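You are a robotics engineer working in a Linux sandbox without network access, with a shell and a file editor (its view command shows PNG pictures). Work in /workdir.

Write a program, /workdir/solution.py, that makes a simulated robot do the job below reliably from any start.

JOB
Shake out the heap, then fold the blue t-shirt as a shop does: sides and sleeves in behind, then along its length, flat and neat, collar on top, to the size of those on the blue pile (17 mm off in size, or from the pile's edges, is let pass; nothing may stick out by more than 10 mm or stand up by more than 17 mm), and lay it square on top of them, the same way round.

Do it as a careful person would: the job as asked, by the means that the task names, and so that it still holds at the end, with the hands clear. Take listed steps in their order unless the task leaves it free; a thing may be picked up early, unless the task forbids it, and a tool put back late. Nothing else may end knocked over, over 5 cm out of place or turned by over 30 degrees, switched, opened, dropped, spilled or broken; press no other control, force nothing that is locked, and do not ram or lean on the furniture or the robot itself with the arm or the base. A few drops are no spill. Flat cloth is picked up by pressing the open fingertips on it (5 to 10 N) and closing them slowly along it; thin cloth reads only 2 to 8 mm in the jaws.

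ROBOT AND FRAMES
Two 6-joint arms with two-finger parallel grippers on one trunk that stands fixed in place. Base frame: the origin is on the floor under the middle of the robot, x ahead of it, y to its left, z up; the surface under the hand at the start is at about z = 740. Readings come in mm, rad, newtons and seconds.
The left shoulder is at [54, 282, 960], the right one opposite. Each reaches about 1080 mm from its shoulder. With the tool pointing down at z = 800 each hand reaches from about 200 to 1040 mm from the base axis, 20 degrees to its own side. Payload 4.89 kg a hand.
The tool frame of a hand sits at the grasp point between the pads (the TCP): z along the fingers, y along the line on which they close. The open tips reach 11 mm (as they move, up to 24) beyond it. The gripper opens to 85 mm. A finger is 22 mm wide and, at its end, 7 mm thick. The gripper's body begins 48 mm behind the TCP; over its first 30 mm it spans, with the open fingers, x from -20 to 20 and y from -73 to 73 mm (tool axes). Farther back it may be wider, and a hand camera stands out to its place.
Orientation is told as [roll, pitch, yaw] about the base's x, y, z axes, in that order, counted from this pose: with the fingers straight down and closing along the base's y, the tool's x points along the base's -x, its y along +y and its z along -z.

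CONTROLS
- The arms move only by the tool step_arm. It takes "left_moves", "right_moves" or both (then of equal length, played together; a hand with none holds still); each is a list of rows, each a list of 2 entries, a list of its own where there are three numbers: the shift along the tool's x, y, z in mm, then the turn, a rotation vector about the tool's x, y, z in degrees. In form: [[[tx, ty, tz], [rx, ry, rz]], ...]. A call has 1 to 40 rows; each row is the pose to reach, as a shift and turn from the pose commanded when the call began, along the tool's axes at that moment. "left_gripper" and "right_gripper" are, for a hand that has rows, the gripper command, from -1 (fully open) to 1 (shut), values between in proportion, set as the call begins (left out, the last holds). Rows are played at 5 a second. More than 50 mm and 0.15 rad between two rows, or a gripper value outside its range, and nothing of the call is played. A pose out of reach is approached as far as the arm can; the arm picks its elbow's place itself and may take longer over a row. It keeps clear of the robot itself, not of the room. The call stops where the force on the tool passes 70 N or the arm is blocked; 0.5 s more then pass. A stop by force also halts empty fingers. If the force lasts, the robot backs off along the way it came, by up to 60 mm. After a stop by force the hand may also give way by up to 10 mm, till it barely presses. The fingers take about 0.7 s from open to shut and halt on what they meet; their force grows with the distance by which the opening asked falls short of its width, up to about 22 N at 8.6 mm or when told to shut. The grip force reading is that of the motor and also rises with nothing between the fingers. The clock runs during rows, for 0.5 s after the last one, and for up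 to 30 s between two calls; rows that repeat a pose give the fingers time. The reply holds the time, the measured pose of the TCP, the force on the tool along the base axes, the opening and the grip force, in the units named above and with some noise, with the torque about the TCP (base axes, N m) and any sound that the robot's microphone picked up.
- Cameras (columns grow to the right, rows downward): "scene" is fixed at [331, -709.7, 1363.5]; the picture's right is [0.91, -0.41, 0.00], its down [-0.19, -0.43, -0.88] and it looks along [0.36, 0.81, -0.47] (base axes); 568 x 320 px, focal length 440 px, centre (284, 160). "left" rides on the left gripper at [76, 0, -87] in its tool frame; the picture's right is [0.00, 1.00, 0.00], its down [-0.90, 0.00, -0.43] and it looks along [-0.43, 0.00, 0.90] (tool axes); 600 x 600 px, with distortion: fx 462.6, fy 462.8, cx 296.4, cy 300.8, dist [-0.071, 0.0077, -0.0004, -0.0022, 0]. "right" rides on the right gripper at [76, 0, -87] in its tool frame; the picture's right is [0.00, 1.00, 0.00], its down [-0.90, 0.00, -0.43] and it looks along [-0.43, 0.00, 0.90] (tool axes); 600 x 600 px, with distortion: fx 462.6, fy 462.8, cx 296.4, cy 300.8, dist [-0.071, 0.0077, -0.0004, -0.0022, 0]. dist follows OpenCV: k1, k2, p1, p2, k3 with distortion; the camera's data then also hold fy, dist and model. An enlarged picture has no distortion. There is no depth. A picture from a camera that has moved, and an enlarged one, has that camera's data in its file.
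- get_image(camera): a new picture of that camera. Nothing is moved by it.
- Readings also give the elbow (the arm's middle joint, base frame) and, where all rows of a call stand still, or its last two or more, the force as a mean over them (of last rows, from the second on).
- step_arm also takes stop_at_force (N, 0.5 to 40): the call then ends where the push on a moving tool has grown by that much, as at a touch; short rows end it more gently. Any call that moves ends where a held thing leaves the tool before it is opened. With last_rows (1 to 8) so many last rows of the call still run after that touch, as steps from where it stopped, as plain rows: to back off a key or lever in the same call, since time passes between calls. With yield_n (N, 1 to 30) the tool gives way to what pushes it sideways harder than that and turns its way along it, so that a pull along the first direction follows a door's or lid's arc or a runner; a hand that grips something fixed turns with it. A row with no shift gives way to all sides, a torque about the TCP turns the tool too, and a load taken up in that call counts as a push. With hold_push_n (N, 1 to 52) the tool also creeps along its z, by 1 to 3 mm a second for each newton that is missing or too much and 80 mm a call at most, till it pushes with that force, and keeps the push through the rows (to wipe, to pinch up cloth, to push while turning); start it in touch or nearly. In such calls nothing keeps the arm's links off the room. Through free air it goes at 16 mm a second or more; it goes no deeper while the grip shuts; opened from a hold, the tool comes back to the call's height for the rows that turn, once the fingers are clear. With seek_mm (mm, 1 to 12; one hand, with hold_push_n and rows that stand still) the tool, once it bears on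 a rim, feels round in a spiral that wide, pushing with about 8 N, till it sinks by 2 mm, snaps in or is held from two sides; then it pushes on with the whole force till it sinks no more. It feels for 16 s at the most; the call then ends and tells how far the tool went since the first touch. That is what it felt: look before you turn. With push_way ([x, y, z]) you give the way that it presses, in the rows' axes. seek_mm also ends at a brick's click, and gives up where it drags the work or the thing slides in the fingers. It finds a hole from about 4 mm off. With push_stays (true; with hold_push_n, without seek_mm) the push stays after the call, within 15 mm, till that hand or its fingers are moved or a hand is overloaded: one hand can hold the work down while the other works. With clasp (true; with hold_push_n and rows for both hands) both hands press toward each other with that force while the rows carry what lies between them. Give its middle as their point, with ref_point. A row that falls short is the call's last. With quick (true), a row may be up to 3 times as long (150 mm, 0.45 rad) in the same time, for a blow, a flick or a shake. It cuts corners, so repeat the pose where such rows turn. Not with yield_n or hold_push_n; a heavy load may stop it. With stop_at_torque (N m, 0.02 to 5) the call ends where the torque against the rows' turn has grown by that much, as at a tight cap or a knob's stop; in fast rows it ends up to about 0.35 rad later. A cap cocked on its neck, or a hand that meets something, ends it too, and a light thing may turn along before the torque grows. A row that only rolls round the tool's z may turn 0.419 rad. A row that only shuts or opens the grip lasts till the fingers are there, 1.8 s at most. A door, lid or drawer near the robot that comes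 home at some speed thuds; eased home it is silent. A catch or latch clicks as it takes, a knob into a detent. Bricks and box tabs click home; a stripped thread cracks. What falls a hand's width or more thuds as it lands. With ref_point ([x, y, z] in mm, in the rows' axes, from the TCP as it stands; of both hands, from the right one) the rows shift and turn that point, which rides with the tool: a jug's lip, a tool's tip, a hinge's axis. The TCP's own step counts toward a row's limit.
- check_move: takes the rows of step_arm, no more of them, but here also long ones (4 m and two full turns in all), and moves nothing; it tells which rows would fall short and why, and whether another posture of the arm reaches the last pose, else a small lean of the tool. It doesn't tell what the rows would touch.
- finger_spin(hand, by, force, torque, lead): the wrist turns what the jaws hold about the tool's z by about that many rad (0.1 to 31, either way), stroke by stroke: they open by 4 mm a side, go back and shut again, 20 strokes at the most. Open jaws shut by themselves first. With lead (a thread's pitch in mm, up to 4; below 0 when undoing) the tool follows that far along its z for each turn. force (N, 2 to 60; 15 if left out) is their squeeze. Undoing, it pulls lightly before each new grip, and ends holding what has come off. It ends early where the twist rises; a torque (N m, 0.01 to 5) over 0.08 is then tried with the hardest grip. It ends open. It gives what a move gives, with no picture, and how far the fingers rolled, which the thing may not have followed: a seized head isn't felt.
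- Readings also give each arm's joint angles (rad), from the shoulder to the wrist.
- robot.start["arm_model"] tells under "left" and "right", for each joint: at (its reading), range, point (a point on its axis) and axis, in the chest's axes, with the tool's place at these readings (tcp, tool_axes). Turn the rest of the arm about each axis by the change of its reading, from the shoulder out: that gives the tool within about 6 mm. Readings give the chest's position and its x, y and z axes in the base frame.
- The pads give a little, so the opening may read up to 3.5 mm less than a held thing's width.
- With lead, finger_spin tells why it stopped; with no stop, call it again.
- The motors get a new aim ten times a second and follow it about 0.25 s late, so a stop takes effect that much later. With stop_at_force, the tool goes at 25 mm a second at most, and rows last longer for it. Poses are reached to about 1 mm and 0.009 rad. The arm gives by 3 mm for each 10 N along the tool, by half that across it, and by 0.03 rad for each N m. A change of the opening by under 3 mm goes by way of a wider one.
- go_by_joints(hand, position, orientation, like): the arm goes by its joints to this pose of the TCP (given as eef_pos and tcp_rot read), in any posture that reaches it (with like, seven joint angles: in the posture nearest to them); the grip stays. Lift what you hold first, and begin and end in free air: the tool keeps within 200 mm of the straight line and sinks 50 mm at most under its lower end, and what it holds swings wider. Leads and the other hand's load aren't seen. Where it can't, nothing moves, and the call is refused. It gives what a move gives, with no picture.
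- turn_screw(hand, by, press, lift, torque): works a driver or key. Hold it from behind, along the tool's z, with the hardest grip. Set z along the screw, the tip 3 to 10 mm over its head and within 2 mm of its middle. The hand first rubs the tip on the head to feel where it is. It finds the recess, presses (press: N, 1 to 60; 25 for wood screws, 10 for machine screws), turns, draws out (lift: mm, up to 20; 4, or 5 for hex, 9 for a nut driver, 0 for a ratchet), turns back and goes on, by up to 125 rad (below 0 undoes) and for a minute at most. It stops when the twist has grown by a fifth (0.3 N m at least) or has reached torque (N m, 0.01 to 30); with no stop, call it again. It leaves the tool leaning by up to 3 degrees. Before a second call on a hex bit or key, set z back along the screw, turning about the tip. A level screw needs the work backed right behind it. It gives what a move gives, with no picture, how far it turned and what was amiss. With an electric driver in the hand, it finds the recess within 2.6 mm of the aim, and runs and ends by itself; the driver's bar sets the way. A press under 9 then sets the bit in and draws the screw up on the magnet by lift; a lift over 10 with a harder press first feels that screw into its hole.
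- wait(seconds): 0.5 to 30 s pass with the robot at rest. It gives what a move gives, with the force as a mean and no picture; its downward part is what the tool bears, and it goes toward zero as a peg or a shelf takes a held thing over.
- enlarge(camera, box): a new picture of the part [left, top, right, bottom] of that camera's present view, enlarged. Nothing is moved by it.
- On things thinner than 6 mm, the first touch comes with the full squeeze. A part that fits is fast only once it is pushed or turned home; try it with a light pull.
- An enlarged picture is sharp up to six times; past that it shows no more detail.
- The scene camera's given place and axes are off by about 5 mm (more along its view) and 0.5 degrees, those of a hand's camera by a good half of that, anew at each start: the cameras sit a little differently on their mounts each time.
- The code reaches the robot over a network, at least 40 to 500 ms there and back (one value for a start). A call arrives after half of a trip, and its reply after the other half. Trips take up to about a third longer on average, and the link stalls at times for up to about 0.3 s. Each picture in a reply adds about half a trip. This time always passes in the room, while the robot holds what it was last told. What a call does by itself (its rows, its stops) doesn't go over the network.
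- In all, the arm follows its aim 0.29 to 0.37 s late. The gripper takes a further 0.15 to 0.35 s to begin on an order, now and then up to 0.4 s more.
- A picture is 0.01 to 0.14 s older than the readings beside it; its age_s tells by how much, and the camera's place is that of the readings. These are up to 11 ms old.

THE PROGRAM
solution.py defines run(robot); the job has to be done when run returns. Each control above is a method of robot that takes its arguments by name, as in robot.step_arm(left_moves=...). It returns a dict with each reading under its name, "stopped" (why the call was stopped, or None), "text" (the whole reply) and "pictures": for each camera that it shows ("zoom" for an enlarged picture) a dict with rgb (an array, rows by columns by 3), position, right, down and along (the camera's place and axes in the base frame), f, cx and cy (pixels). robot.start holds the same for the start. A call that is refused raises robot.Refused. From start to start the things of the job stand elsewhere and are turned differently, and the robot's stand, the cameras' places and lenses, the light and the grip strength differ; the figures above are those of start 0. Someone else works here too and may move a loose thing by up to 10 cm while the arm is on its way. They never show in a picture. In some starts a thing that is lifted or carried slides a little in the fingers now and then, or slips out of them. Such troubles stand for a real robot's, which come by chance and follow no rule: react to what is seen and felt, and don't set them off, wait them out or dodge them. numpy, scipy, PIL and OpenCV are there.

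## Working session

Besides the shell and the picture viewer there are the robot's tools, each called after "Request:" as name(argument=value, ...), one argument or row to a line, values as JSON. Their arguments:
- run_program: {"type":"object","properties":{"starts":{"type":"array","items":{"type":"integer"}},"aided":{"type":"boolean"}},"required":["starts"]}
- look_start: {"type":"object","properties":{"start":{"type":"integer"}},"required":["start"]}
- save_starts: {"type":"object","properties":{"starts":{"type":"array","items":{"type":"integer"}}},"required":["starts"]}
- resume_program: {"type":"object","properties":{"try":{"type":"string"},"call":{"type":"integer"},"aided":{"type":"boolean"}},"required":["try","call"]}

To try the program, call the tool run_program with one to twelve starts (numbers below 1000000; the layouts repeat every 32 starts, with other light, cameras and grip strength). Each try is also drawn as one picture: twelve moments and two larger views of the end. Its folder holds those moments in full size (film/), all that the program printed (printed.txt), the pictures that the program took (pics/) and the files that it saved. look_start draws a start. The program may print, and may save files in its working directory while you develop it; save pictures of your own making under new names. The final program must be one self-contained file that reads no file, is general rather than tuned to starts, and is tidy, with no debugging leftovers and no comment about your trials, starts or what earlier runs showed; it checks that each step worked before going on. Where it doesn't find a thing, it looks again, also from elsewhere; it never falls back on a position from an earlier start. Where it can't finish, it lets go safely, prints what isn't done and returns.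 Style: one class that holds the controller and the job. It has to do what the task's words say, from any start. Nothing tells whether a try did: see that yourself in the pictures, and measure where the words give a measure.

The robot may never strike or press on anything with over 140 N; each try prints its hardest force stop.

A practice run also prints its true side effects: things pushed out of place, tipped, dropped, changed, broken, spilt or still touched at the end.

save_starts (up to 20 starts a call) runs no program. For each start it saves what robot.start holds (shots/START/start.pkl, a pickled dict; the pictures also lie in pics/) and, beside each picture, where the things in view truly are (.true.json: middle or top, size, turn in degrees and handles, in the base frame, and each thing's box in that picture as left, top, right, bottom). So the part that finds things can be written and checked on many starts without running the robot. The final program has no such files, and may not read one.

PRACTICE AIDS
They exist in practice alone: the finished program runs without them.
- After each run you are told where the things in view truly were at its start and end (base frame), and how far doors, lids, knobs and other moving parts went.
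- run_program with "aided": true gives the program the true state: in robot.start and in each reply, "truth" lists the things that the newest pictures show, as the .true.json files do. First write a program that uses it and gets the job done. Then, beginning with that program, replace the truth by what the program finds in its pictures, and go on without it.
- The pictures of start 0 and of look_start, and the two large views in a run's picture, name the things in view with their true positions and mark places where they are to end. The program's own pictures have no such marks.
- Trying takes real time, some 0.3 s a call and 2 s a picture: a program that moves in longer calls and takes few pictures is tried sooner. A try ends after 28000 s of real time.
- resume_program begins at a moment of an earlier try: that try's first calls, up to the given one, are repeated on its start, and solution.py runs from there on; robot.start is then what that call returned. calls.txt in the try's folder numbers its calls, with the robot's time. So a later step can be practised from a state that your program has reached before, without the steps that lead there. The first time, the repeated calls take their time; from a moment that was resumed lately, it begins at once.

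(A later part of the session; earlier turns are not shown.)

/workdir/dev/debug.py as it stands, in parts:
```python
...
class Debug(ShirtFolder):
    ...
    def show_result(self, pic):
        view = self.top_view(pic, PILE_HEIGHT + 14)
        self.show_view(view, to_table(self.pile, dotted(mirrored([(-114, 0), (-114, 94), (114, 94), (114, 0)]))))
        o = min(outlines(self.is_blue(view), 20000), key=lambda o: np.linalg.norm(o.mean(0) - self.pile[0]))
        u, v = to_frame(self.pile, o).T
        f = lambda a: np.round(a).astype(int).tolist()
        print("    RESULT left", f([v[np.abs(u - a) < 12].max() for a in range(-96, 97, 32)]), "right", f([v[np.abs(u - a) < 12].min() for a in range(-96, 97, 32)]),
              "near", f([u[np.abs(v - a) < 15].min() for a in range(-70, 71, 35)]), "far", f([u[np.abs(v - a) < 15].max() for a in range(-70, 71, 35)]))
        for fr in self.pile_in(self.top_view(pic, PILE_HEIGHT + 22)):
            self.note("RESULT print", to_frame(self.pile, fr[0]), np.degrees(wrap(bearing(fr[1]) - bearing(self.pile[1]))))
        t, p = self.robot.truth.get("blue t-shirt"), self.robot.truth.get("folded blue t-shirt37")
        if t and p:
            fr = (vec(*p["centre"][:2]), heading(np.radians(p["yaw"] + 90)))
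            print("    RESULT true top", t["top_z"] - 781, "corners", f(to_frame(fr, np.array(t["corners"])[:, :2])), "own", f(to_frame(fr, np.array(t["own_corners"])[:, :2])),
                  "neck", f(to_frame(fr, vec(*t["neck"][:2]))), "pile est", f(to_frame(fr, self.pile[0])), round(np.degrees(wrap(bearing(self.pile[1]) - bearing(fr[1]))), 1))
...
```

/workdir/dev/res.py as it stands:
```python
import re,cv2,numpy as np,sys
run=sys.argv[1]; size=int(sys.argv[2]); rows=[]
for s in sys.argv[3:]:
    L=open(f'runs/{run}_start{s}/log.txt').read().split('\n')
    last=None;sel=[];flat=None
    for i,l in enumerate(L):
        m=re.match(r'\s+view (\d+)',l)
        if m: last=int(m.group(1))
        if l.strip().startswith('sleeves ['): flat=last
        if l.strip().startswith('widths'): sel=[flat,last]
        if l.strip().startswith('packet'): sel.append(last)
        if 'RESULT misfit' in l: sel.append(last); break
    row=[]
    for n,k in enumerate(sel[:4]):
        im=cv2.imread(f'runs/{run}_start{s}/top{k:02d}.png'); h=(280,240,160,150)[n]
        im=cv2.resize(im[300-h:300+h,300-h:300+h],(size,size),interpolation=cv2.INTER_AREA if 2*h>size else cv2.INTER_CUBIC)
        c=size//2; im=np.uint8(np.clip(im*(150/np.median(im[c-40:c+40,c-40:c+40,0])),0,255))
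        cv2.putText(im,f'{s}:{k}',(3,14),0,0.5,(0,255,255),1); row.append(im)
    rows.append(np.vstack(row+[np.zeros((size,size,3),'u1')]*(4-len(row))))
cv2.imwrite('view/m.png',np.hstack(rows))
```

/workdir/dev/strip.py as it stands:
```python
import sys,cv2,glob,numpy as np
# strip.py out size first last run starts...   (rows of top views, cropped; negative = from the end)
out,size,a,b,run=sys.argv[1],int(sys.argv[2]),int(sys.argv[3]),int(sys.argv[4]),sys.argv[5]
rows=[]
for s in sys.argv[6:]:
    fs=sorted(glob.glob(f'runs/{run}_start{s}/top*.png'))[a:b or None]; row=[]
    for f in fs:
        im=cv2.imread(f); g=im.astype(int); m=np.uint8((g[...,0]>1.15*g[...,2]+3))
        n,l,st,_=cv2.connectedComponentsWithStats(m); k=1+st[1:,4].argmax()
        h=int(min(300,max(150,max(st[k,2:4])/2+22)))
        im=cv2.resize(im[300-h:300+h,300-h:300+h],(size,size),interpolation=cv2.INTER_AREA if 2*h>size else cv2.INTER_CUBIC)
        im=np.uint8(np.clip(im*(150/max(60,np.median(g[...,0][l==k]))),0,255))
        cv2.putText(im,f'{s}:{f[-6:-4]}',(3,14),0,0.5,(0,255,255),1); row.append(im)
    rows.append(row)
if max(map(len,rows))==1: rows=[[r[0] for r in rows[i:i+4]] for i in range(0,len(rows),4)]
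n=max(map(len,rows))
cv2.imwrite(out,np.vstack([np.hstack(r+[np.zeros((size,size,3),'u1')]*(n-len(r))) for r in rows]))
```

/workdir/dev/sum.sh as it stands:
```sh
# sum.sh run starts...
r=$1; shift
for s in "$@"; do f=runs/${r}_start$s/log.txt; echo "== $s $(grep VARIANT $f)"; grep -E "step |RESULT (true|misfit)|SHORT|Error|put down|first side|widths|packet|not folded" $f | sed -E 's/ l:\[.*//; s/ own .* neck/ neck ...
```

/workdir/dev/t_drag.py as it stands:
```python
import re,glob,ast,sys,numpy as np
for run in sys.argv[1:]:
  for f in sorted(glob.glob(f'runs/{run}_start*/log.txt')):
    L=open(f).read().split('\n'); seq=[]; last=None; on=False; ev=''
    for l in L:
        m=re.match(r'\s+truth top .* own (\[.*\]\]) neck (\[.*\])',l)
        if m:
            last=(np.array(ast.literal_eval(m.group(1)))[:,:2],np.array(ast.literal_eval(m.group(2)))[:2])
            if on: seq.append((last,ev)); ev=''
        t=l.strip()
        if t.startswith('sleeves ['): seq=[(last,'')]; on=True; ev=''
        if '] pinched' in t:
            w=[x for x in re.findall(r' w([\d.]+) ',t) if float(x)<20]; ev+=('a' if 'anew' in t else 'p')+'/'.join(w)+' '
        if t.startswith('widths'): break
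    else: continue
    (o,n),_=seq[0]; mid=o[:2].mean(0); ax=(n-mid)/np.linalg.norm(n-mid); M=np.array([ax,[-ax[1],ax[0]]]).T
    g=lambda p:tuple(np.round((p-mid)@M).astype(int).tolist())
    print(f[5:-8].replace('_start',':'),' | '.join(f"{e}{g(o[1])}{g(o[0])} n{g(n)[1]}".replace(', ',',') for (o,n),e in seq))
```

Request:
run_program(
  starts=[128,129,130,131,132,133,134,135,137,138,141,142],
  aided=true,
)

```text
start 128: the program ran to its end; ended at 438 s after 207 calls; force stops 0; side effects: none; picture: runs/026_start128/film.png
truly, at the start (base frame, mm): blue t-shirt middle [725.0, -27.0, 768.0], its own corners (two of the hem, then the upper outer ends) [[663.0, -6.0, 742.0], [687.0, -94.0, 742.0], [716.0, -123.0, 741.0], [686.0, 58.0, 741.0]], the middle of its top edge [824.0, -53.0, 742.0], 20% lying open; threaded spindle middle [394.0, 200.0, 796.0], turned 90.0 degrees; brass press cap middle [574.0, 175.0, 757.0], turned 90.0 degrees; press crank middle [484.0, 176.0, 765.0], turned -90.0 degrees; three-legged press stand middle [588.0, 325.0, 787.0], turned -90.0 degrees; steel piston middle [659.0, 180.0, 755.0], turned 90.0 degrees; red tea towel middle [809.0, -341.0, 760.0], its own corners [[735.0, -352.0, 741.0], [830.0, -455.0, 741.0], [864.0, -275.0, 767.0], [818.0, -196.0, 741.0]], 19% lying open; wide-holed die middle [394.0, 279.0, 763.0], turned 90.0 degrees; wooden die board middle [394.0, 325.0, 758.0], turned -90.0 degrees; fine-holed die middle [394.0, 361.0, 763.0], turned 90.0 degrees; brass thumb nut middle [474.0, 385.0, 747.0], turned 90.0 degrees; leaflet middle [833.0, 325.0, 873.0], turned -90.0 degrees; folded blue t-shirt middle [406.0, -86.0, 771.0], turned -83.0 degrees; folded blue t-shirt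 middle [418.0, -76.0, 750.0], turned -85.0 degrees; yellow napkin middle [803.0, -626.0, 760.0], its own corners [[786.0, -558.0, 741.0], [846.0, -655.0, 741.0], [844.0, -715.0, 741.0], [718.0, -603.0, 741.0]], 23% lying open; small steel saucer middle [509.0, 480.0, 745.0], turned 90.0 degrees
truly, at the end (base frame, mm): blue t-shirt middle [388.0, -86.0, 793.0], its own corners (two of the hem, then the upper outer ends) [[452.0, -23.0, 789.0], [469.0, -124.0, 793.0], [440.0, -42.0, 798.0], [440.0, -89.0, 786.0]], the middle of its top edge [512.0, -94.0, 783.0], 31% lying open

start 129: the program ran to its end; ended at 348 s after 152 calls; force stops 0; side effects: none; picture: runs/026_start129/film.png
truly, at the start (base frame, mm): blue t-shirt middle [741.0, 10.0, 768.0], its own corners (two of the hem, then the upper outer ends) [[677.0, 25.0, 742.0], [710.0, -61.0, 742.0], [741.0, -87.0, 741.0], [693.0, 90.0, 741.0]], the middle of its top edge [841.0, -6.0, 742.0], 20% lying open; threaded spindle middle [394.0, 250.0, 796.0], turned 90.0 degrees; red tea towel middle [809.0, -291.0, 760.0], its own corners [[735.0, -302.0, 741.0], [830.0, -405.0, 741.0], [864.0, -225.0, 767.0], [818.0, -146.0, 741.0]], 19% lying open; press crank middle [484.0, 226.0, 765.0], turned -90.0 degrees; brass press cap middle [574.0, 225.0, 757.0], turned 90.0 degrees; three-legged press stand middle [588.0, 375.0, 787.0], turned -90.0 degrees; steel piston middle [659.0, 230.0, 755.0], turned 90.0 degrees; wide-holed die middle [394.0, 329.0, 763.0], turned 90.0 degrees; wooden die board middle [394.0, 375.0, 758.0], turned -90.0 degrees; fine-holed die middle [394.0, 411.0, 763.0], turned 90.0 degrees; yellow napkin middle [803.0, -576.0, 760.0], its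 own corners [[786.0, -508.0, 741.0], [846.0, -605.0, 741.0], [844.0, -665.0, 741.0], [718.0, -553.0, 741.0]], 23% lying open; brass thumb nut middle [474.0, 435.0, 747.0], turned 90.0 degrees; folded blue t-shirt middle [411.0, -70.0, 771.0], turned -94.0 degrees; leaflet middle [833.0, 375.0, 873.0], turned -90.0 degrees; folded blue t-shirt middle [421.0, -71.0, 750.0], turned -97.0 degrees
truly, at the end (base frame, mm): blue t-shirt middle [393.0, -70.0, 796.0], its own corners (two of the hem, then the upper outer ends) [[477.0, -43.0, 785.0], [462.0, -115.0, 789.0], [413.0, -28.0, 804.0], [416.0, -111.0, 806.0]], the middle of its top edge [521.0, -96.0, 783.0], 28% lying open; fine-holed die middle [394.0, 411.0, 763.0], turned 90.0 degrees; wide-holed die middle [394.0, 329.0, 763.0], turned 90.0 degrees; wooden die board middle [394.0, 375.0, 758.0], turned -90.0 degrees; threaded spindle middle [394.0, 250.0, 796.0], turned 90.0 degrees

start 130: the program ran to its end; ended at 531 s after 256 calls; force stops 0; side effects: none; picture: runs/026_start130/film.png
truly, at the start (base frame, mm): blue t-shirt middle [785.0, -20.0, 768.0], its own corners (two of the hem, then the upper outer ends) [[724.0, 4.0, 742.0], [743.0, -85.0, 742.0], [771.0, -115.0, 741.0], [749.0, 67.0, 741.0]], the middle of its top edge [882.0, -51.0, 742.0], 20% lying open; threaded spindle middle [444.0, 200.0, 796.0], turned 90.0 degrees; press crank middle [534.0, 176.0, 765.0], turned -90.0 degrees; wide-holed die middle [444.0, 279.0, 763.0], turned 90.0 degrees; three-legged press stand middle [638.0, 325.0, 787.0], turned -90.0 degrees; brass press cap middle [624.0, 175.0, 757.0], turned 90.0 degrees; red tea towel middle [859.0, -342.0, 760.0], its own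 corners [[785.0, -352.0, 741.0], [880.0, -455.0, 741.0], [914.0, -275.0, 767.0], [868.0, -196.0, 741.0]], 19% lying open; fine-holed die middle [444.0, 361.0, 763.0], turned 90.0 degrees; wooden die board middle [444.0, 325.0, 758.0], turned -90.0 degrees; brass thumb nut middle [524.0, 385.0, 747.0], turned 90.0 degrees; steel piston middle [709.0, 180.0, 755.0], turned 90.0 degrees; star die middle [444.0, 443.0, 763.0], turned 90.0 degrees; rice dough roll middle [559.0, 480.0, 771.0], turned 90.0 degrees; folded blue t-shirt middle [462.0, -110.0, 771.0], turned -100.0 degrees; folded blue t-shirt middle [472.0, -113.0, 750.0], turned -103.0 degrees; small steel saucer middle [559.0, 480.0, 745.0], turned 90.0 degrees
truly, at the end (base frame, mm): blue t-shirt middle [517.0, -427.0, 747.0], its own corners (two of the hem, then the upper outer ends) [[671.0, -223.0, 755.0], [755.0, -511.0, 755.0], [508.0, -635.0, 741.0], [411.0, -282.0, 741.0]], the middle of its top edge [375.0, -488.0, 742.0], 79% lying open; tiffin fork middle [506.0, 618.0, 811.0], turned -90.0 degrees; star die middle [444.0, 443.0, 763.0], turned 90.0 degrees; rice dough roll middle [559.0, 480.0, 771.0], turned 90.0 degrees; fine-holed die middle [444.0, 361.0, 763.0], turned 90.0 degrees; wooden cutlery block middle [474.0, 620.0, 758.0], turned -90.0 degrees; brass thumb nut middle [524.0, 385.0, 747.0], turned 90.0 degrees; small steel saucer middle [559.0, 480.0, 745.0], turned 90.0 degrees

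start 131: the program ran to its end; ended at 517 s after 250 calls; force stops 0; side effects: none; picture: runs/026_start131/film.png
truly, at the start (base frame, mm): blue t-shirt middle [713.0, 9.0, 768.0], its own corners (two of the hem, then the upper outer ends) [[653.0, 36.0, 742.0], [668.0, -54.0, 742.0], [694.0, -86.0, 741.0], [682.0, 97.0, 741.0]], the middle of its top edge [808.0, -26.0, 742.0], 20% lying open; threaded spindle middle [394.0, 250.0, 796.0], turned 90.0 degrees; press crank middle [484.0, 226.0, 765.0], turned -90.0 degrees; brass press cap middle [574.0, 225.0, 757.0], turned 90.0 degrees; three-legged press stand middle [588.0, 375.0, 787.0], turned -90.0 degrees; wide-holed die middle [394.0, 329.0, 763.0], turned 90.0 degrees; steel piston middle [659.0, 230.0, 755.0], turned 90.0 degrees; red tea towel middle [809.0, -291.0, 760.0], its own corners [[735.0, -302.0, 741.0], [830.0, -405.0, 741.0], [864.0, -225.0, 767.0], [818.0, -146.0, 741.0]], 19% lying open; wooden die board middle [394.0, 375.0, 758.0], turned -90.0 degrees; fine-holed die middle [394.0, 411.0, 763.0], turned 90.0 degrees; brass thumb nut middle [474.0, 435.0, 747.0], turned 90.0 degrees; leaflet middle [833.0, 375.0, 873.0], turned -90.0 degrees; folded blue t-shirt middle [413.0, -64.0, 771.0], turned -92.0 degrees; star die middle [394.0, 493.0, 763.0], turned 90.0 degrees; rice dough roll middle [509.0, 530.0, 771.0], turned 90.0 degrees; folded blue t-shirt middle [423.0, -63.0, 750.0], turned -95.0 degrees
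truly, at the end (base frame, mm): blue t-shirt middle [467.0, -420.0, 746.0], its own corners (two of the hem, then the upper outer ends) [[637.0, -214.0, 748.0], [704.0, -504.0, 747.0], [449.0, -670.0, 743.0], [331.0, -256.0, 769.0]], the middle of its top edge [303.0, -465.0, 742.0], 86% lying open; tiffin fork middle [456.0, 668.0, 811.0], turned -90.0 degrees; rice dough roll middle [509.0, 530.0, 771.0], turned 90.0 degrees; star die middle [394.0, 493.0, 763.0], turned 90.0 degrees; fine-holed die middle [394.0, 411.0, 763.0], turned 90.0 degrees; brass thumb nut middle [474.0, 435.0, 747.0], turned 90.0 degrees; three-legged press stand middle [588.0, 375.0, 787.0], turned -90.0 degrees; small steel saucer middle [509.0, 530.0, 745.0], turned 90.0 degrees; wide-holed die middle [394.0, 329.0, 763.0], turned 90.0 degrees; wooden die board middle [394.0, 375.0, 758.0], turned -90.0 degrees; wooden cutlery block middle [424.0, 670.0, 758.0], turned -90.0 degrees; threaded spindle middle [394.0, 250.0, 796.0], turned 90.0 degrees

start 132: the program ran to its end; ended at 521 s after 236 calls; force stops 0; side effects: none; picture: runs/026_start132/film.png
truly, at the start (base frame, mm): blue t-shirt middle [748.0, -40.0, 768.0], its own corners (two of the hem, then the upper outer ends) [[683.0, -40.0, 742.0], [735.0, -116.0, 742.0], [772.0, -133.0, 741.0], [683.0, 27.0, 741.0]], the middle of its top edge [850.0, -31.0, 742.0], 21% lying open; three-legged press stand middle [588.0, 325.0, 787.0], turned -90.0 degrees; brass press cap middle [574.0, 175.0, 757.0], turned 90.0 degrees; red tea towel middle [809.0, -341.0, 760.0], its own corners [[735.0, -352.0, 741.0], [830.0, -455.0, 741.0], [864.0, -275.0, 767.0], [818.0, -196.0, 741.0]], 19%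 lying open; steel piston middle [659.0, 180.0, 755.0], turned 90.0 degrees; press crank middle [484.0, 176.0, 765.0], turned -90.0 degrees; leaflet middle [833.0, 325.0, 873.0], turned -90.0 degrees; brass thumb nut middle [474.0, 385.0, 747.0], turned 90.0 degrees; rice dough roll middle [509.0, 480.0, 771.0], turned 90.0 degrees; small steel saucer middle [509.0, 480.0, 745.0], turned 90.0 degrees; folded blue t-shirt middle [407.0, -61.0, 771.0], turned -92.0 degrees
truly, at the end (base frame, mm): blue t-shirt middle [457.0, -422.0, 745.0], its own corners (two of the hem, then the upper outer ends) [[660.0, -248.0, 751.0], [698.0, -548.0, 742.0], [377.0, -543.0, 745.0], [360.0, -221.0, 744.0]], the middle of its top edge [270.0, -448.0, 742.0], 91% lying open

start 133: the program ran to its end; ended at 501 s after 236 calls; force stops 0; side effects: none; picture: runs/026_start133/film.png
truly, at the start (base frame, mm): blue t-shirt middle [705.0, 296.0, 768.0], its own corners (two of the hem, then the upper outer ends) [[640.0, 302.0, 742.0], [685.0, 222.0, 742.0], [720.0, 201.0, 741.0], [646.0, 369.0, 741.0]], the middle of its top edge [807.0, 295.0, 742.0], 20% lying open; threaded spindle middle [394.0, 550.0, 796.0], turned 90.0 degrees; press crank middle [484.0, 526.0, 765.0], turned -90.0 degrees; brass press cap middle [574.0, 525.0, 757.0], turned 90.0 degrees; wide-holed die middle [394.0, 629.0, 763.0], turned 90.0 degrees; red tea towel middle [809.0, 8.0, 760.0], its own corners [[735.0, -2.0, 741.0], [830.0, -105.0, 741.0], [864.0, 75.0, 767.0], [818.0, 154.0, 741.0]], 19% lying open; folded blue t-shirt middle [424.0, 197.0, 771.0], turned -73.0 degrees; three-legged press stand middle [588.0, 675.0, 787.0], turned -90.0 degrees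; steel piston middle [659.0, 530.0, 755.0], turned 90.0 degrees; wooden die board middle [394.0, 675.0, 758.0], turned -90.0 degrees; folded blue t-shirt middle [433.0, 208.0, 750.0], turned -75.0 degrees; yellow napkin middle [802.0, -277.0, 760.0], its own corners [[786.0, -208.0, 741.0], [845.0, -305.0, 741.0], [843.0, -366.0, 741.0], [718.0, -253.0, 741.0]], 23% lying open
truly, at the end (base frame, mm): blue t-shirt middle [457.0, -164.0, 746.0], its own corners (two of the hem, then the upper outer ends) [[682.0, -39.0, 752.0], [649.0, -347.0, 756.0], [376.0, -343.0, 741.0], [433.0, 12.0, 741.0]], the middle of its top edge [255.0, -146.0, 742.0], 88% lying open; threaded spindle middle [394.0, 550.0, 796.0], turned 90.0 degrees; press crank middle [484.0, 526.0, 765.0], turned -90.0 degrees; white sock middle [432.0, -581.0, 748.0], its own corners (two of the hem, then the upper outer ends) [[345.0, -679.0, 751.0], [481.0, -616.0, 749.0], [491.0, -457.0, 750.0], [440.0, -457.0, 751.0]], the middle of its top edge [417.0, -592.0, 748.0], 100% lying open; cream laundry tray middle [479.0, -572.0, 757.0], turned -90.0 degrees; white sock middle [557.0, -581.0, 748.0], its own corners (two of the hem, then the upper outer ends) [[470.0, -678.0, 751.0], [607.0, -615.0, 749.0], [616.0, -457.0, 749.0], [565.0, -457.0, 751.0]], the middle of its top edge [543.0, -592.0, 748.0], 100% lying open; wooden die board middle [394.0, 675.0, 758.0], turned -90.0 degrees

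start 134: the program ran to its end; ended at 316 s after 154 calls; force stops 0; side effects: none; picture: runs/026_start134/film.png
truly, at the start (base frame, mm): blue t-shirt middle [707.0, 97.0, 768.0], its own corners (two of the hem, then the upper outer ends) [[644.0, 115.0, 742.0], [673.0, 28.0, 742.0], [704.0, 1.0, 741.0], [663.0, 179.0, 741.0]], the middle of its top edge [807.0, 77.0, 742.0], 20% lying open; three-legged press stand middle [538.0, 475.0, 787.0], turned -90.0 degrees; brass press cap middle [524.0, 325.0, 757.0], turned 90.0 degrees; steel piston middle [609.0, 330.0, 755.0], turned 90.0 degrees; red tea towel middle [759.0, -192.0, 760.0], its own corners [[685.0, -202.0, 741.0], [780.0, -305.0, 741.0], [814.0, -125.0, 767.0], [768.0, -46.0, 741.0]], 19% lying open; leaflet middle [783.0, 475.0, 873.0], turned -90.0 degrees; press crank middle [434.0, 326.0, 765.0], turned -90.0 degrees; brass thumb nut middle [424.0, 535.0, 747.0], turned 90.0 degrees; folded blue t-shirt middle [363.0, 32.0, 771.0], turned -89.0 degrees; yellow napkin middle [752.0, -477.0, 760.0], its own corners [[736.0, -408.0, 741.0], [795.0, -505.0, 741.0], [793.0, -566.0, 741.0], [668.0, -453.0, 741.0]], 23% lying open
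truly, at the end (base frame, mm): blue t-shirt middle [349.0, 31.0, 797.0], its own corners (two of the hem, then the upper outer ends) [[435.0, 84.0, 789.0], [406.0, -5.0, 784.0], [373.0, 72.0, 801.0], [401.0, 6.0, 790.0]], the middle of its top edge [477.0, 12.0, 783.0], 29% lying open

start 135: the program ran to its end; ended at 535 s after 210 calls; force stops 0; side effects: none; picture: runs/026_start135/film.png
truly, at the start (base frame, mm): blue t-shirt middle [678.0, 44.0, 768.0], its own corners (two of the hem, then the upper outer ends) [[615.0, 62.0, 742.0], [644.0, -25.0, 742.0], [674.0, -52.0, 741.0], [634.0, 126.0, 741.0]], the middle of its top edge [778.0, 24.0, 742.0], 20% lying open; brass press cap middle [524.0, 275.0, 757.0], turned 90.0 degrees; steel piston middle [609.0, 280.0, 755.0], turned 90.0 degrees; three-legged press stand middle [538.0, 425.0, 787.0], turned -90.0 degrees; press crank middle [434.0, 276.0, 765.0], turned -90.0 degrees; leaflet middle [783.0, 425.0, 873.0], turned -90.0 degrees; red tea towel middle [759.0, -242.0, 760.0], its own corners [[685.0, -252.0, 741.0], [780.0, -355.0, 741.0], [814.0, -175.0, 767.0], [768.0, -96.0, 741.0]], 19% lying open; brass thumb nut middle [424.0, 485.0, 747.0], turned 90.0 degrees; folded blue t-shirt middle [377.0, -8.0, 771.0], turned -80.0 degrees; folded blue t-shirt middle [388.0, 4.0, 750.0], turned -83.0 degrees
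truly, at the end (base frame, mm): blue t-shirt middle [423.0, -358.0, 744.0], its own corners (two of the hem, then the upper outer ends) [[608.0, -189.0, 742.0], [674.0, -456.0, 751.0], [382.0, -589.0, 747.0], [274.0, -145.0, 741.0]], the middle of its top edge [237.0, -404.0, 742.0], 93% lying open

start 137: the program ran to its end; ended at 626 s after 313 calls; force stops 0; side effects: none; picture: runs/026_start137/film.png
truly, at the start (base frame, mm): blue t-shirt middle [711.0, 397.0, 768.0], its own corners (two of the hem, then the upper outer ends) [[652.0, 425.0, 742.0], [665.0, 334.0, 742.0], [690.0, 302.0, 741.0], [682.0, 485.0, 741.0]], the middle of its top edge [806.0, 360.0, 742.0], 20% lying open; threaded spindle middle [394.0, 650.0, 796.0], turned 90.0 degrees; press crank middle [484.0, 626.0, 765.0], turned -90.0 degrees; brass press cap middle [574.0, 625.0, 757.0], turned 90.0 degrees; steel piston middle [659.0, 630.0, 755.0], turned 90.0 degrees; folded blue t-shirt middle [419.0, 328.0, 771.0], turned -80.0 degrees; wide-holed die middle [394.0, 729.0, 763.0], turned 90.0 degrees; three-legged press stand middle [588.0, 775.0, 787.0], turned -90.0 degrees; folded blue t-shirt middle [430.0, 340.0, 750.0], turned -83.0 degrees; wooden die board middle [394.0, 775.0, 758.0], turned -90.0 degrees; red tea towel middle [809.0, 108.0, 760.0], its own corners [[735.0, 98.0, 741.0], [830.0, -5.0, 741.0], [864.0, 175.0, 767.0], [818.0, 254.0, 741.0]], 19% lying open
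truly, at the end (base frame, mm): blue t-shirt middle [411.0, 340.0, 795.0], its own corners (two of the hem, then the upper outer ends) [[494.0, 373.0, 786.0], [498.0, 310.0, 785.0], [438.0, 388.0, 801.0], [428.0, 349.0, 795.0]], the middle of its top edge [529.0, 344.0, 783.0], 27% lying open; threaded spindle middle [394.0, 650.0, 796.0], turned 90.0 degrees; white sock middle [432.0, -481.0, 748.0], its own corners (two of the hem, then the upper outer ends) [[345.0, -579.0, 751.0], [481.0, -516.0, 749.0], [491.0, -357.0, 750.0], [440.0, -357.0, 751.0]], the middle of its top edge [417.0, -492.0, 748.0], 100% lying open; cream laundry tray middle [479.0, -472.0, 757.0], turned -90.0 degrees; press crank middle [484.0, 626.0, 765.0], turned -90.0 degrees; folded blue t-shirt middle [421.0, 336.0, 771.0], turned -85.0 degrees; white sock middle [557.0, -481.0, 748.0], its own corners (two of the hem, then the upper outer ends) [[470.0, -578.0, 751.0], [607.0, -515.0, 749.0], [616.0, -357.0, 749.0], [565.0, -357.0, 751.0]], the middle of its top edge [543.0, -492.0, 748.0], 100% lying open; folded blue t-shirt middle [430.0, 340.0, 750.0], turned -83.0 degrees; brass press cap middle [574.0, 625.0, 757.0], turned 90.0 degrees

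start 138: the program ran to its end; ended at 502 s after 241 calls; force stops 0; side effects: none; picture: runs/026_start138/film.png
truly, at the start (base frame, mm): blue t-shirt middle [668.0, 106.0, 768.0], its own corners (two of the hem, then the upper outer ends) [[603.0, 114.0, 742.0], [644.0, 32.0, 742.0], [678.0, 10.0, 741.0], [612.0, 180.0, 741.0]], the middle of its top edge [769.0, 101.0, 742.0], 20% lying open; brass press cap middle [524.0, 325.0, 757.0], turned 90.0 degrees; steel piston middle [609.0, 330.0, 755.0], turned 90.0 degrees; press crank middle [434.0, 326.0, 765.0], turned -90.0 degrees; three-legged press stand middle [538.0, 475.0, 787.0], turned -90.0 degrees; threaded spindle middle [344.0, 350.0, 796.0], turned 90.0 degrees; leaflet middle [783.0, 475.0, 873.0], turned -90.0 degrees; red tea towel middle [759.0, -192.0, 760.0], its own corners [[685.0, -202.0, 741.0], [780.0, -305.0, 741.0], [814.0, -125.0, 767.0], [768.0, -46.0, 741.0]], 19% lying open; folded blue t-shirt middle [370.0, 79.0, 771.0], turned -87.0 degrees; wide-holed die middle [344.0, 429.0, 763.0], turned 90.0 degrees; folded blue t-shirt middle [382.0, 85.0, 750.0], turned -89.0 degrees; wooden die board middle [344.0, 475.0, 758.0], turned -90.0 degrees; brass thumb nut middle [424.0, 535.0, 747.0], turned 90.0 degrees; fine-holed die middle [344.0, 511.0, 763.0], turned 90.0 degrees; rice dough roll middle [459.0, 630.0, 771.0], turned 90.0 degrees
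truly, at the end (base frame, mm): blue t-shirt middle [428.0, -347.0, 754.0], its own corners (two of the hem, then the upper outer ends) [[408.0, -519.0, 776.0], [466.0, -346.0, 763.0], [382.0, -180.0, 748.0], [356.0, -332.0, 745.0]], the middle of its top edge [451.0, -227.0, 742.0], 34% lying open; three-legged press stand middle [538.0, 475.0, 787.0], turned -90.0 degrees; threaded spindle middle [344.0, 350.0, 796.0], turned 90.0 degrees; fine-holed die middle [344.0, 511.0, 763.0], turned 90.0 degrees; wide-holed die middle [344.0, 429.0, 763.0], turned 90.0 degrees; rice dough roll middle [459.0, 630.0, 771.0], turned 90.0 degrees; brass thumb nut middle [424.0, 535.0, 747.0], turned 90.0 degrees; star die middle [344.0, 593.0, 763.0], turned 90.0 degrees; wooden die board middle [344.0, 475.0, 758.0], turned -90.0 degrees; tiffin fork middle [406.0, 768.0, 811.0], turned -90.0 degrees; small steel saucer middle [459.0, 630.0, 745.0], turned 90.0 degrees

start 141: the program ran to its end; ended at 538 s after 196 calls; force stops 0; side effects: none; picture: runs/026_start141/film.png
truly, at the start (base frame, mm): blue t-shirt middle [687.0, -16.0, 768.0], its own corners (two of the hem, then the upper outer ends) [[623.0, -2.0, 742.0], [656.0, -87.0, 742.0], [688.0, -113.0, 741.0], [638.0, 64.0, 741.0]], the middle of its top edge [788.0, -31.0, 742.0], 21% lying open; red tea towel middle [759.0, -291.0, 760.0], its own corners [[685.0, -302.0, 741.0], [780.0, -405.0, 741.0], [814.0, -225.0, 767.0], [768.0, -146.0, 741.0]], 19% lying open; brass press cap middle [524.0, 225.0, 757.0], turned 90.0 degrees; press crank middle [434.0, 226.0, 765.0], turned -90.0 degrees; steel piston middle [609.0, 230.0, 755.0], turned 90.0 degrees; three-legged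 press stand middle [538.0, 375.0, 787.0], turned -90.0 degrees; yellow napkin middle [753.0, -576.0, 760.0], its own corners [[736.0, -508.0, 741.0], [796.0, -605.0, 741.0], [794.0, -665.0, 741.0], [668.0, -553.0, 741.0]], 23% lying open; folded blue t-shirt middle [378.0, -34.0, 771.0], turned -91.0 degrees; leaflet middle [783.0, 375.0, 873.0], turned -90.0 degrees; folded blue t-shirt middle [388.0, -31.0, 750.0], turned -93.0 degrees; brass thumb nut middle [424.0, 435.0, 747.0], turned 90.0 degrees
truly, at the end (base frame, mm): blue t-shirt middle [531.0, -412.0, 745.0], its own corners (two of the hem, then the upper outer ends) [[356.0, -564.0, 742.0], [598.0, -633.0, 753.0], [496.0, -364.0, 751.0], [403.0, -221.0, 749.0]], the middle of its top edge [645.0, -257.0, 742.0], 71% lying open

start 142: the program ran to its end; ended at 638 s after 302 calls; force stops 0; side effects: none; picture: runs/026_start142/film.png
truly, at the start (base frame, mm): blue t-shirt middle [755.0, 112.0, 768.0], its own corners (two of the hem, then the upper outer ends) [[693.0, 132.0, 742.0], [718.0, 44.0, 742.0], [748.0, 16.0, 741.0], [714.0, 196.0, 741.0]], the middle of its top edge [854.0, 89.0, 742.0], 21% lying open; threaded spindle middle [444.0, 350.0, 796.0], turned 90.0 degrees; three-legged press stand middle [638.0, 475.0, 787.0], turned -90.0 degrees; press crank middle [534.0, 326.0, 765.0], turned -90.0 degrees; brass press cap middle [624.0, 325.0, 757.0], turned 90.0 degrees; wide-holed die middle [444.0, 429.0, 763.0], turned 90.0 degrees; folded blue t-shirt middle [474.0, 84.0, 771.0], turned -104.0 degrees; steel piston middle [709.0, 330.0, 755.0], turned 90.0 degrees; fine-holed die middle [444.0, 511.0, 763.0], turned 90.0 degrees; wooden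 die board middle [444.0, 475.0, 758.0], turned -90.0 degrees; folded blue t-shirt middle [484.0, 84.0, 750.0], turned -107.0 degrees; brass thumb nut middle [524.0, 535.0, 747.0], turned 90.0 degrees; rice dough roll middle [559.0, 630.0, 771.0], turned 90.0 degrees; star die middle [444.0, 593.0, 763.0], turned 90.0 degrees; leaflet middle [883.0, 475.0, 873.0], turned -90.0 degrees; small steel saucer middle [559.0, 630.0, 745.0], turned 90.0 degrees
truly, at the end (base frame, mm): blue t-shirt middle [462.0, 87.0, 797.0], its own corners (two of the hem, then the upper outer ends) [[544.0, 93.0, 784.0], [511.0, 44.0, 789.0], [482.0, 86.0, 813.0], [480.0, 75.0, 804.0]], the middle of its top edge [583.0, 56.0, 783.0], 29% lying open; threaded spindle middle [444.0, 350.0, 796.0], turned 90.0 degrees; wooden die board middle [444.0, 475.0, 758.0], turned -90.0 degrees
```

```bash
cd /workdir; S="128 129 130 131 132 133 134 135 137 138 141 142"; bash dev/sum.sh 026 $S | sed -E 's/RESULT true top/TOP/g; s/ corners \[[^n]*neck/ neck/g' | cut -c1-900; python3 dev/t_drag.py 026 | cut -c1-200; python3 dev/res.py 026 236 128 129 130 131 133 134 137 142
```

```text
== 128 
 55s c24 tips; 95s c41 hem; 144s c62 tips; 182s c80 hem; 206s c93 sleeves; 250s c113 shoulders; first side [78.0 79.4] 1.6; widths [167.3 186.0] 7.1; packet 220.7 223.5 220.7 width 192.7 2.4 0.8; TOP 34.0 neck [123, -27]; RESULT misfit [15.9 -4.9] -3.9 15.9 7.0; TOP 33.0 neck [104, -21]; RESULT misfit [-9.8 3.0] -2.8 11.8 5.1;
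== 129 
 62s c25 tips; 103s c43 hem; 131s c56 sleeves; 172s c73 shoulders; first side [84.3 86.8 ] 5.2; widths [170.8 186.0] 5.1; packet 216.8 216.8 219.6 width 199.1 2.2 0.8; TOP 38.0 neck [112, -18]; RESULT misfit [ 3.4 -2.4] -2.9 10.3 4.3;
== 130 
 56s c25 tips; 91s c43 hem; 113s c56 sleeves; 149s c73 shoulders; first side [88.9 97.3] 5.8; widths [161.1 179.7] 5.5; packet 218.2 218.2 218.7 width 186.6 2.6 0.8; TOP 36.0 neck [117, -11]; RESULT misfit (forced redo) [8. 1.] 11.0 7.8; RESULT misfit [8.1 1. ] -3.4 10.9 40.0; 328s c160 again; 370s c179 cuffs; 405s c195 shoulders; 443s c213 shoulders; 478s c229 hem; 508s c244 sleeves;[508s r5126 c244] put down;
== 131 
 54s c25 tips; 92s c43 hem; 114s c56 sleeves; 148s c73 shoulders; first side [84.3 97.9] 5.8; widths [168.6 177.7] 5.5; packet 220.5 220.5 222.6 width 191.8 3.6 0.8; TOP 40.0 neck [118, 7]; RESULT misfit (forced redo) [11. 4.] 13.8 6.7; RESULT misfit [11.1 3.5] 0.1 13.8 40.0; 319s c157 again; 364s c176 cuffs; 399s c192 hem; 429s c207 sleeves; 462s c223 shoulders; 493s c238 sleeves;[493s r5140 c238] put down;
== 132 
 58s c25 tips; 95s c42 hem; 119s c55 sleeves; 158s c73 shoulders; first side [73.2 85.6] 0.9; widths [173.3 187.0] 1.9; packet 212.3 212.3 218.3 width 189.3 1.6 0.9; TOP 41.0 neck [103, -38]; RESULT misfit [-10.4 -12.6] -3.6 16.4 6.4; TOP 35.0 neck [105, 13]; RESULT misfit [11.0 18.9] 7.3 22.7 30.1; 386s c178 again; 433s c196 shoulders; 466s c211 sleeves; 504s c227 shoulders;
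== 133 
 56s c25 tips; 103s c47 tips; 150s c69 tips;[181s r1794 c82] put down; 196s c89 one tip; 244s c111 tips; 279s c129 hem; 325s c150 tips; 370s c172 tips; 404s c188 hem; 454s c209 tips; 488s c227 hem;
== 134 
 59s c24 tips; 95s c42 hem; 123s c57 sleeves; 156s c74 shoulders; first side [74.3 88.9] 5.3; widths [174.3 187.9] 5.5; packet 221.6 224.9 221.6 width 189.0 2.0 0.9; TOP 39.0 neck [115, -22]; RESULT misfit [4.2 0.7] -4.7 9.2 8.2;
== 135 
 68s c25 tips; 115s c43 hem; 166s c63 tips; 226s c84 shoulders; 270s c101 hem; 309s c118 shoulders; 349s c134 shoulders; 386s c150 sleeves; 425s c166 shoulders; 478s c185 hem; 516s c201 shoulders;
== 137 
 49s c23 tips; 82s c41 hem; 109s c54 sleeves; 141s c71 shoulders; first side [80.9 99.6] 8.9; widths [172.2 187.6] 8.5; packet 224.3 227.7 224.3 width 188.7 1.4 0.8; TOP 35.0 neck [112, -13]; RESULT misfit (forced redo) [ 7. -7.] 11.5 4.2; RESULT misfit [ 7.2 -6.9] -4.3 11.4 40.0; 332s c163 again; 373s c182 cuffs; 405s c199 hem; 435s c214 sleeves; 469s c231 shoulders; first side [82.0 92.2] 4.4; widths [168.1 182.1 ] 4.1; packet 221.2 221.2 221.7 width 188.2 1.5 0.8; TOP 37.0 neck [108, -1]; RESULT misfit [8.4 5.4] -1.3 9.1 4.7;
== 138 
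 57s c23 tips; 91s c41 hem; 119s c56 sleeves; 165s c78 shoulders; first side [77.7 91.5] 6.2; widths [179.5 163.1] 8.8; 281s c132 again; 323s c152 cuffs; 368s c174 tips; 410s c194 tips; 455s c214 tips;[475s r5252 c225] put down; 489s c232 one tip;
== 141 
 68s c24 tips; 120s c42 hem; 180s c63 tips; 230s c80 hem; 278s c101 shoulders; 315s c116 sleeves; 363s c132 hem; 422s c153 tips; SHORT c 166 stopped in row 1 (left hand): the held thing left the tool; the commanded pose is now the measured one ; 463s c168 hem; 518s c187 tips;
== 142 
 58s c25 tips; 94s c42 hem; 124s c57 sleeves; 159s c74 shoulders; first side [85.9 90.4] 5.8; widths [169.0 173. ] 6.9; packet 216.2 216.2 219.2 width 189.1 1.5 0.8; TOP 38.0 neck [107, 12]; RESULT misfit (forced redo) [8. 4.] 17.9 20.4; RESULT misfit [7.8 4.2] -0.1 17.8 40.0; 329s c155 again; 370s c174 cuffs; 405s c191 hem; 437s c206 sleeves; 473s c223 shoulders; first side [82.4 88.1] 5.2; widths [166.6 181.5 ] 5.2; packet 218.6 218.6 220.1 width 182.4 3.0 0.9; TOP 41.0 neck [113, -1]; RESULT misfit [10.8 -1.6] -2.9 10.9 4.4;
026:128 (5,158)(-5,-158) n0 | p3.3 a2.5 (12,2)(-5,-158) n1 | (12,2)(-5,-158) n1 | p3.8 (13,-1)(-5,-158) n-1 | p2.3/3.0 a2.3/3.0 (12,1)(6,-22) n1
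026:129 (7,156)(-7,-156) n0 | p1.8 (8,9)(-6,-158) n0 | p4.2 a3.0 (9,4)(-6,-158) n-2 | p4.1/2.2 a3.3/2.2 (8,7)(7,2) n-1
026:130 (6,158)(-6,-158) n0 | p2.0 (7,21)(-6,-159) n1 | p3.9 a2.8 (7,20)(-6,-159) n-2 | p3.9/3.8 a3.9/3.1 (7,22)(4,12) n-1
026:131 (7,155)(-7,-155) n0 | p2.3 (9,14)(-6,-157) n1 | p3.0 (8,13)(-6,-157) n0 | p2.5/3.6 (8,14)(1,4) n1
026:132 (1,161)(-1,-161) n0 | p2.7 a2.6 (6,6)(-2,-164) n5 | p3.1 (7,6)(-2,-164) n2 | p3.1/2.8 a2.4/2.8 (7,6)(7,-40) n2
026:134 (7,157)(-7,-157) n0 | p2.6 a2.2 (6,8)(-7,-160) n1 | p2.9 (8,0)(-7,-160) n1 | p1.9/2.9 a1.9/2.7 (8,0)(2,-22) n1
026:137 (0,155)(0,-155) n0 | p2.5 a2.6 (9,2)(-2,-157) n3 | (9,2)(-2,-157) n3 | p3.8 a2.9 (13,-2)(-2,-157) n0 | p2.8/2.4 a2.7/2.4 (12,6)(4,-17) n1
026:138 (5,159)(-5,-159) n0 | p2.9 a2.2 (12,-5)(-6,-161) n2 | p3.8 a2.8 (15,-8)(-6,-161) n0 | p2.3/4.2 (16,-4)(-1,-17) n1
026:142 (-3,158)(3,-158) n0 | p2.2 (3,14)(3,-158) n1 | p2.8 (6,10)(3,-158) n-1 | p3.7/3.7 (5,10)(-1,-4) n2
```

View /workdir/view/m.png

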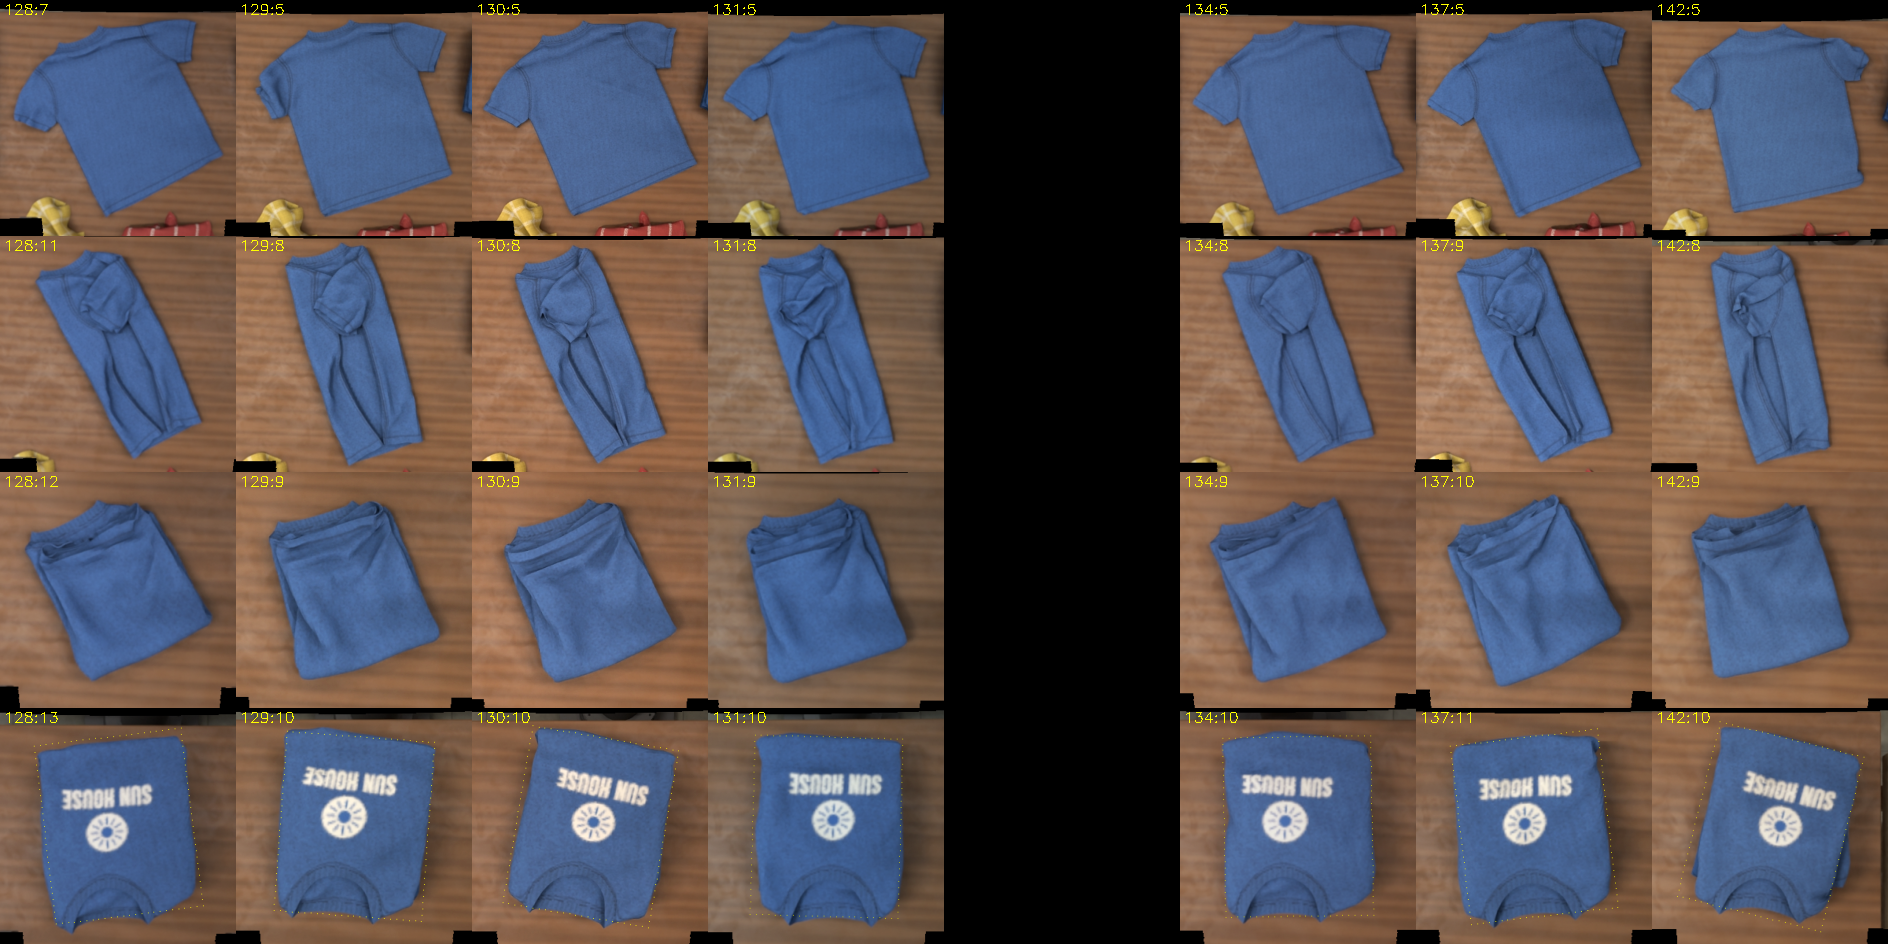

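```bash
cd /workdir; python3 dev/strip.py view/m.png 225 0 8 026 128 133 135 141; grep -h hanging runs/026_start1{28,29,30,35,41,33}/log.txt | cut -c1-90; for s in 128 133 135 141; do echo == $s; grep -E "fit|yoke [0-9]|shoulders \[|step|cuffs \[" runs/026_start$s/log.txt| head -22 | cut -c1-90 | sed -E 's/ l:\[.*//; s/\[[0-9]+s r[0-9]+ /[/' | tr '\n' ';' | sed -E 's/  +/ /g' | cut -c1-700; echo; done
```

```text
    hanging z [441, 451, 100, 105] 33 hand 443 size None top 457.0
    hanging z [443, 441, 88, 105] 35 hand 443 size None top 455.0
    hanging z [66, 6, 278, 376] 401 hand 401 size None top 417.0
    hanging z [437, 440, 95, 85] 23 hand 443 size None top 451.0
    hanging z [38, 31, 329, 332] 403 hand 402 size None top 418.0
    hanging z [445, 441, 111, 91] 29 hand 443 size None top 461.0
    hanging z [22, 21, 320, 323] 388 hand 397 size None top 407.0
    hanging z [453, 443, 107, 100] 49 hand 443 size None top 454.0
    hanging z [116, 120, 381, 405] 394 hand 416 size None top 434.0
    hanging z [438, 450, 103, 106] 59 hand 443 size None top 457.0
    hanging z [32, 29, 341, 355] 397 hand 406 size None top 412.0
    hanging z [441, 449, 104, 105] 42 hand 443 size None top 455.0
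    hanging z [121, 36, 261, 441] 436 hand 443 size None top 451.0
    hanging z [415, 407, 73, 87] 5 hand 400 size None top 415.0
    hanging z [440, 172, 307, 160] 383 hand 443 size None top 460.0
== 128
 fit 0 0;[c24] step tips; fit 0.32 0.99; yoke 0.7 None None;[c41] step hem; fit 0.53 0.73; yoke 0.7 None None;[c62] step tips; fit 0.2 0.91; yoke 0.7 None None;[c80] step hem; fit 0.48 0.99; yoke 0.7 None None; cuffs [251.42 178.36 329.6 200.81] True;[c93] step sleeves; fit 0.34 0.83; yoke 0.7 None None; shoulders [ 389.26 145. 365.21 -145. ];[c113] step shoulders; fit 0.82 1.0; yoke 1.0 [410.92 1.88] -6.45; RESULT misfit [15.97 -4.99] -3.93 15.97 7.03;

== 133
 fit 0 0;[c25] step tips; fit 0.35 1.0; yoke 0.7 None None;[c47] step tips; fit 0.32 1.0; yoke 0.7 None None;[c69] step tips; fit 0.25 0.57;[c89] step one tip; fit 0.15 0.73;[c111] step tips; fit 0.15 0.64;[c129] step hem; fit 0.15 0.64; yoke 0.7 None None;[c150] step tips; fit 0.38 0.6;[c172] step tips; fit 0.43 0.69;[c188] step hem; fit 0.56 0.59;

== 135
 fit 0 0;[c25] step tips; fit 0.32 1.0; yoke 0.7 None None;[c43] step hem; fit 0.5 0.73; yoke 0.7 None None;[c63] step tips; fit 0.3 1.0; yoke 0.89 [338.11 4.96] 1.27; shoulders [ 392 145 392 -145];[c84] step shoulders; fit 0.32 1.0; yoke 0.7 None None;[c101] step hem; fit 0.56 0.64; yoke 0.87 [409.49 15.6 ] -6.48; shoulders [ 374.02 145. 389.81 -145. ];[c118] step shoulders; fit 0.85 0.87; yoke 1.0 [421.95 -2.75] -2.82; shoulders [ 375.77 145. 383.3 -145. ];

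== 141
 fit 0 0;[c24] step tips; fit 0.42 1.0; yoke 0.7 None None;[c42] step hem; fit 0.53 0.73; yoke 0.7 None None;[c63] step tips; fit 0.44 0.66;[c80] step hem; fit 0.32 0.73; yoke 0.76 [392.99 -4.39] -18.03; shoulders [ 383.76 135. 369.2 -145. ];[c101] step shoulders; fit 0.68 0.79; yoke 0.7 None None; cuffs [234.08 201. 316.53 229.31] True;[c116] step sleeves; fit 0.4 0.9; yoke 0.7 None None; shoulders [350.48 105. 307.26 -62. ];[c132] step hem;
```

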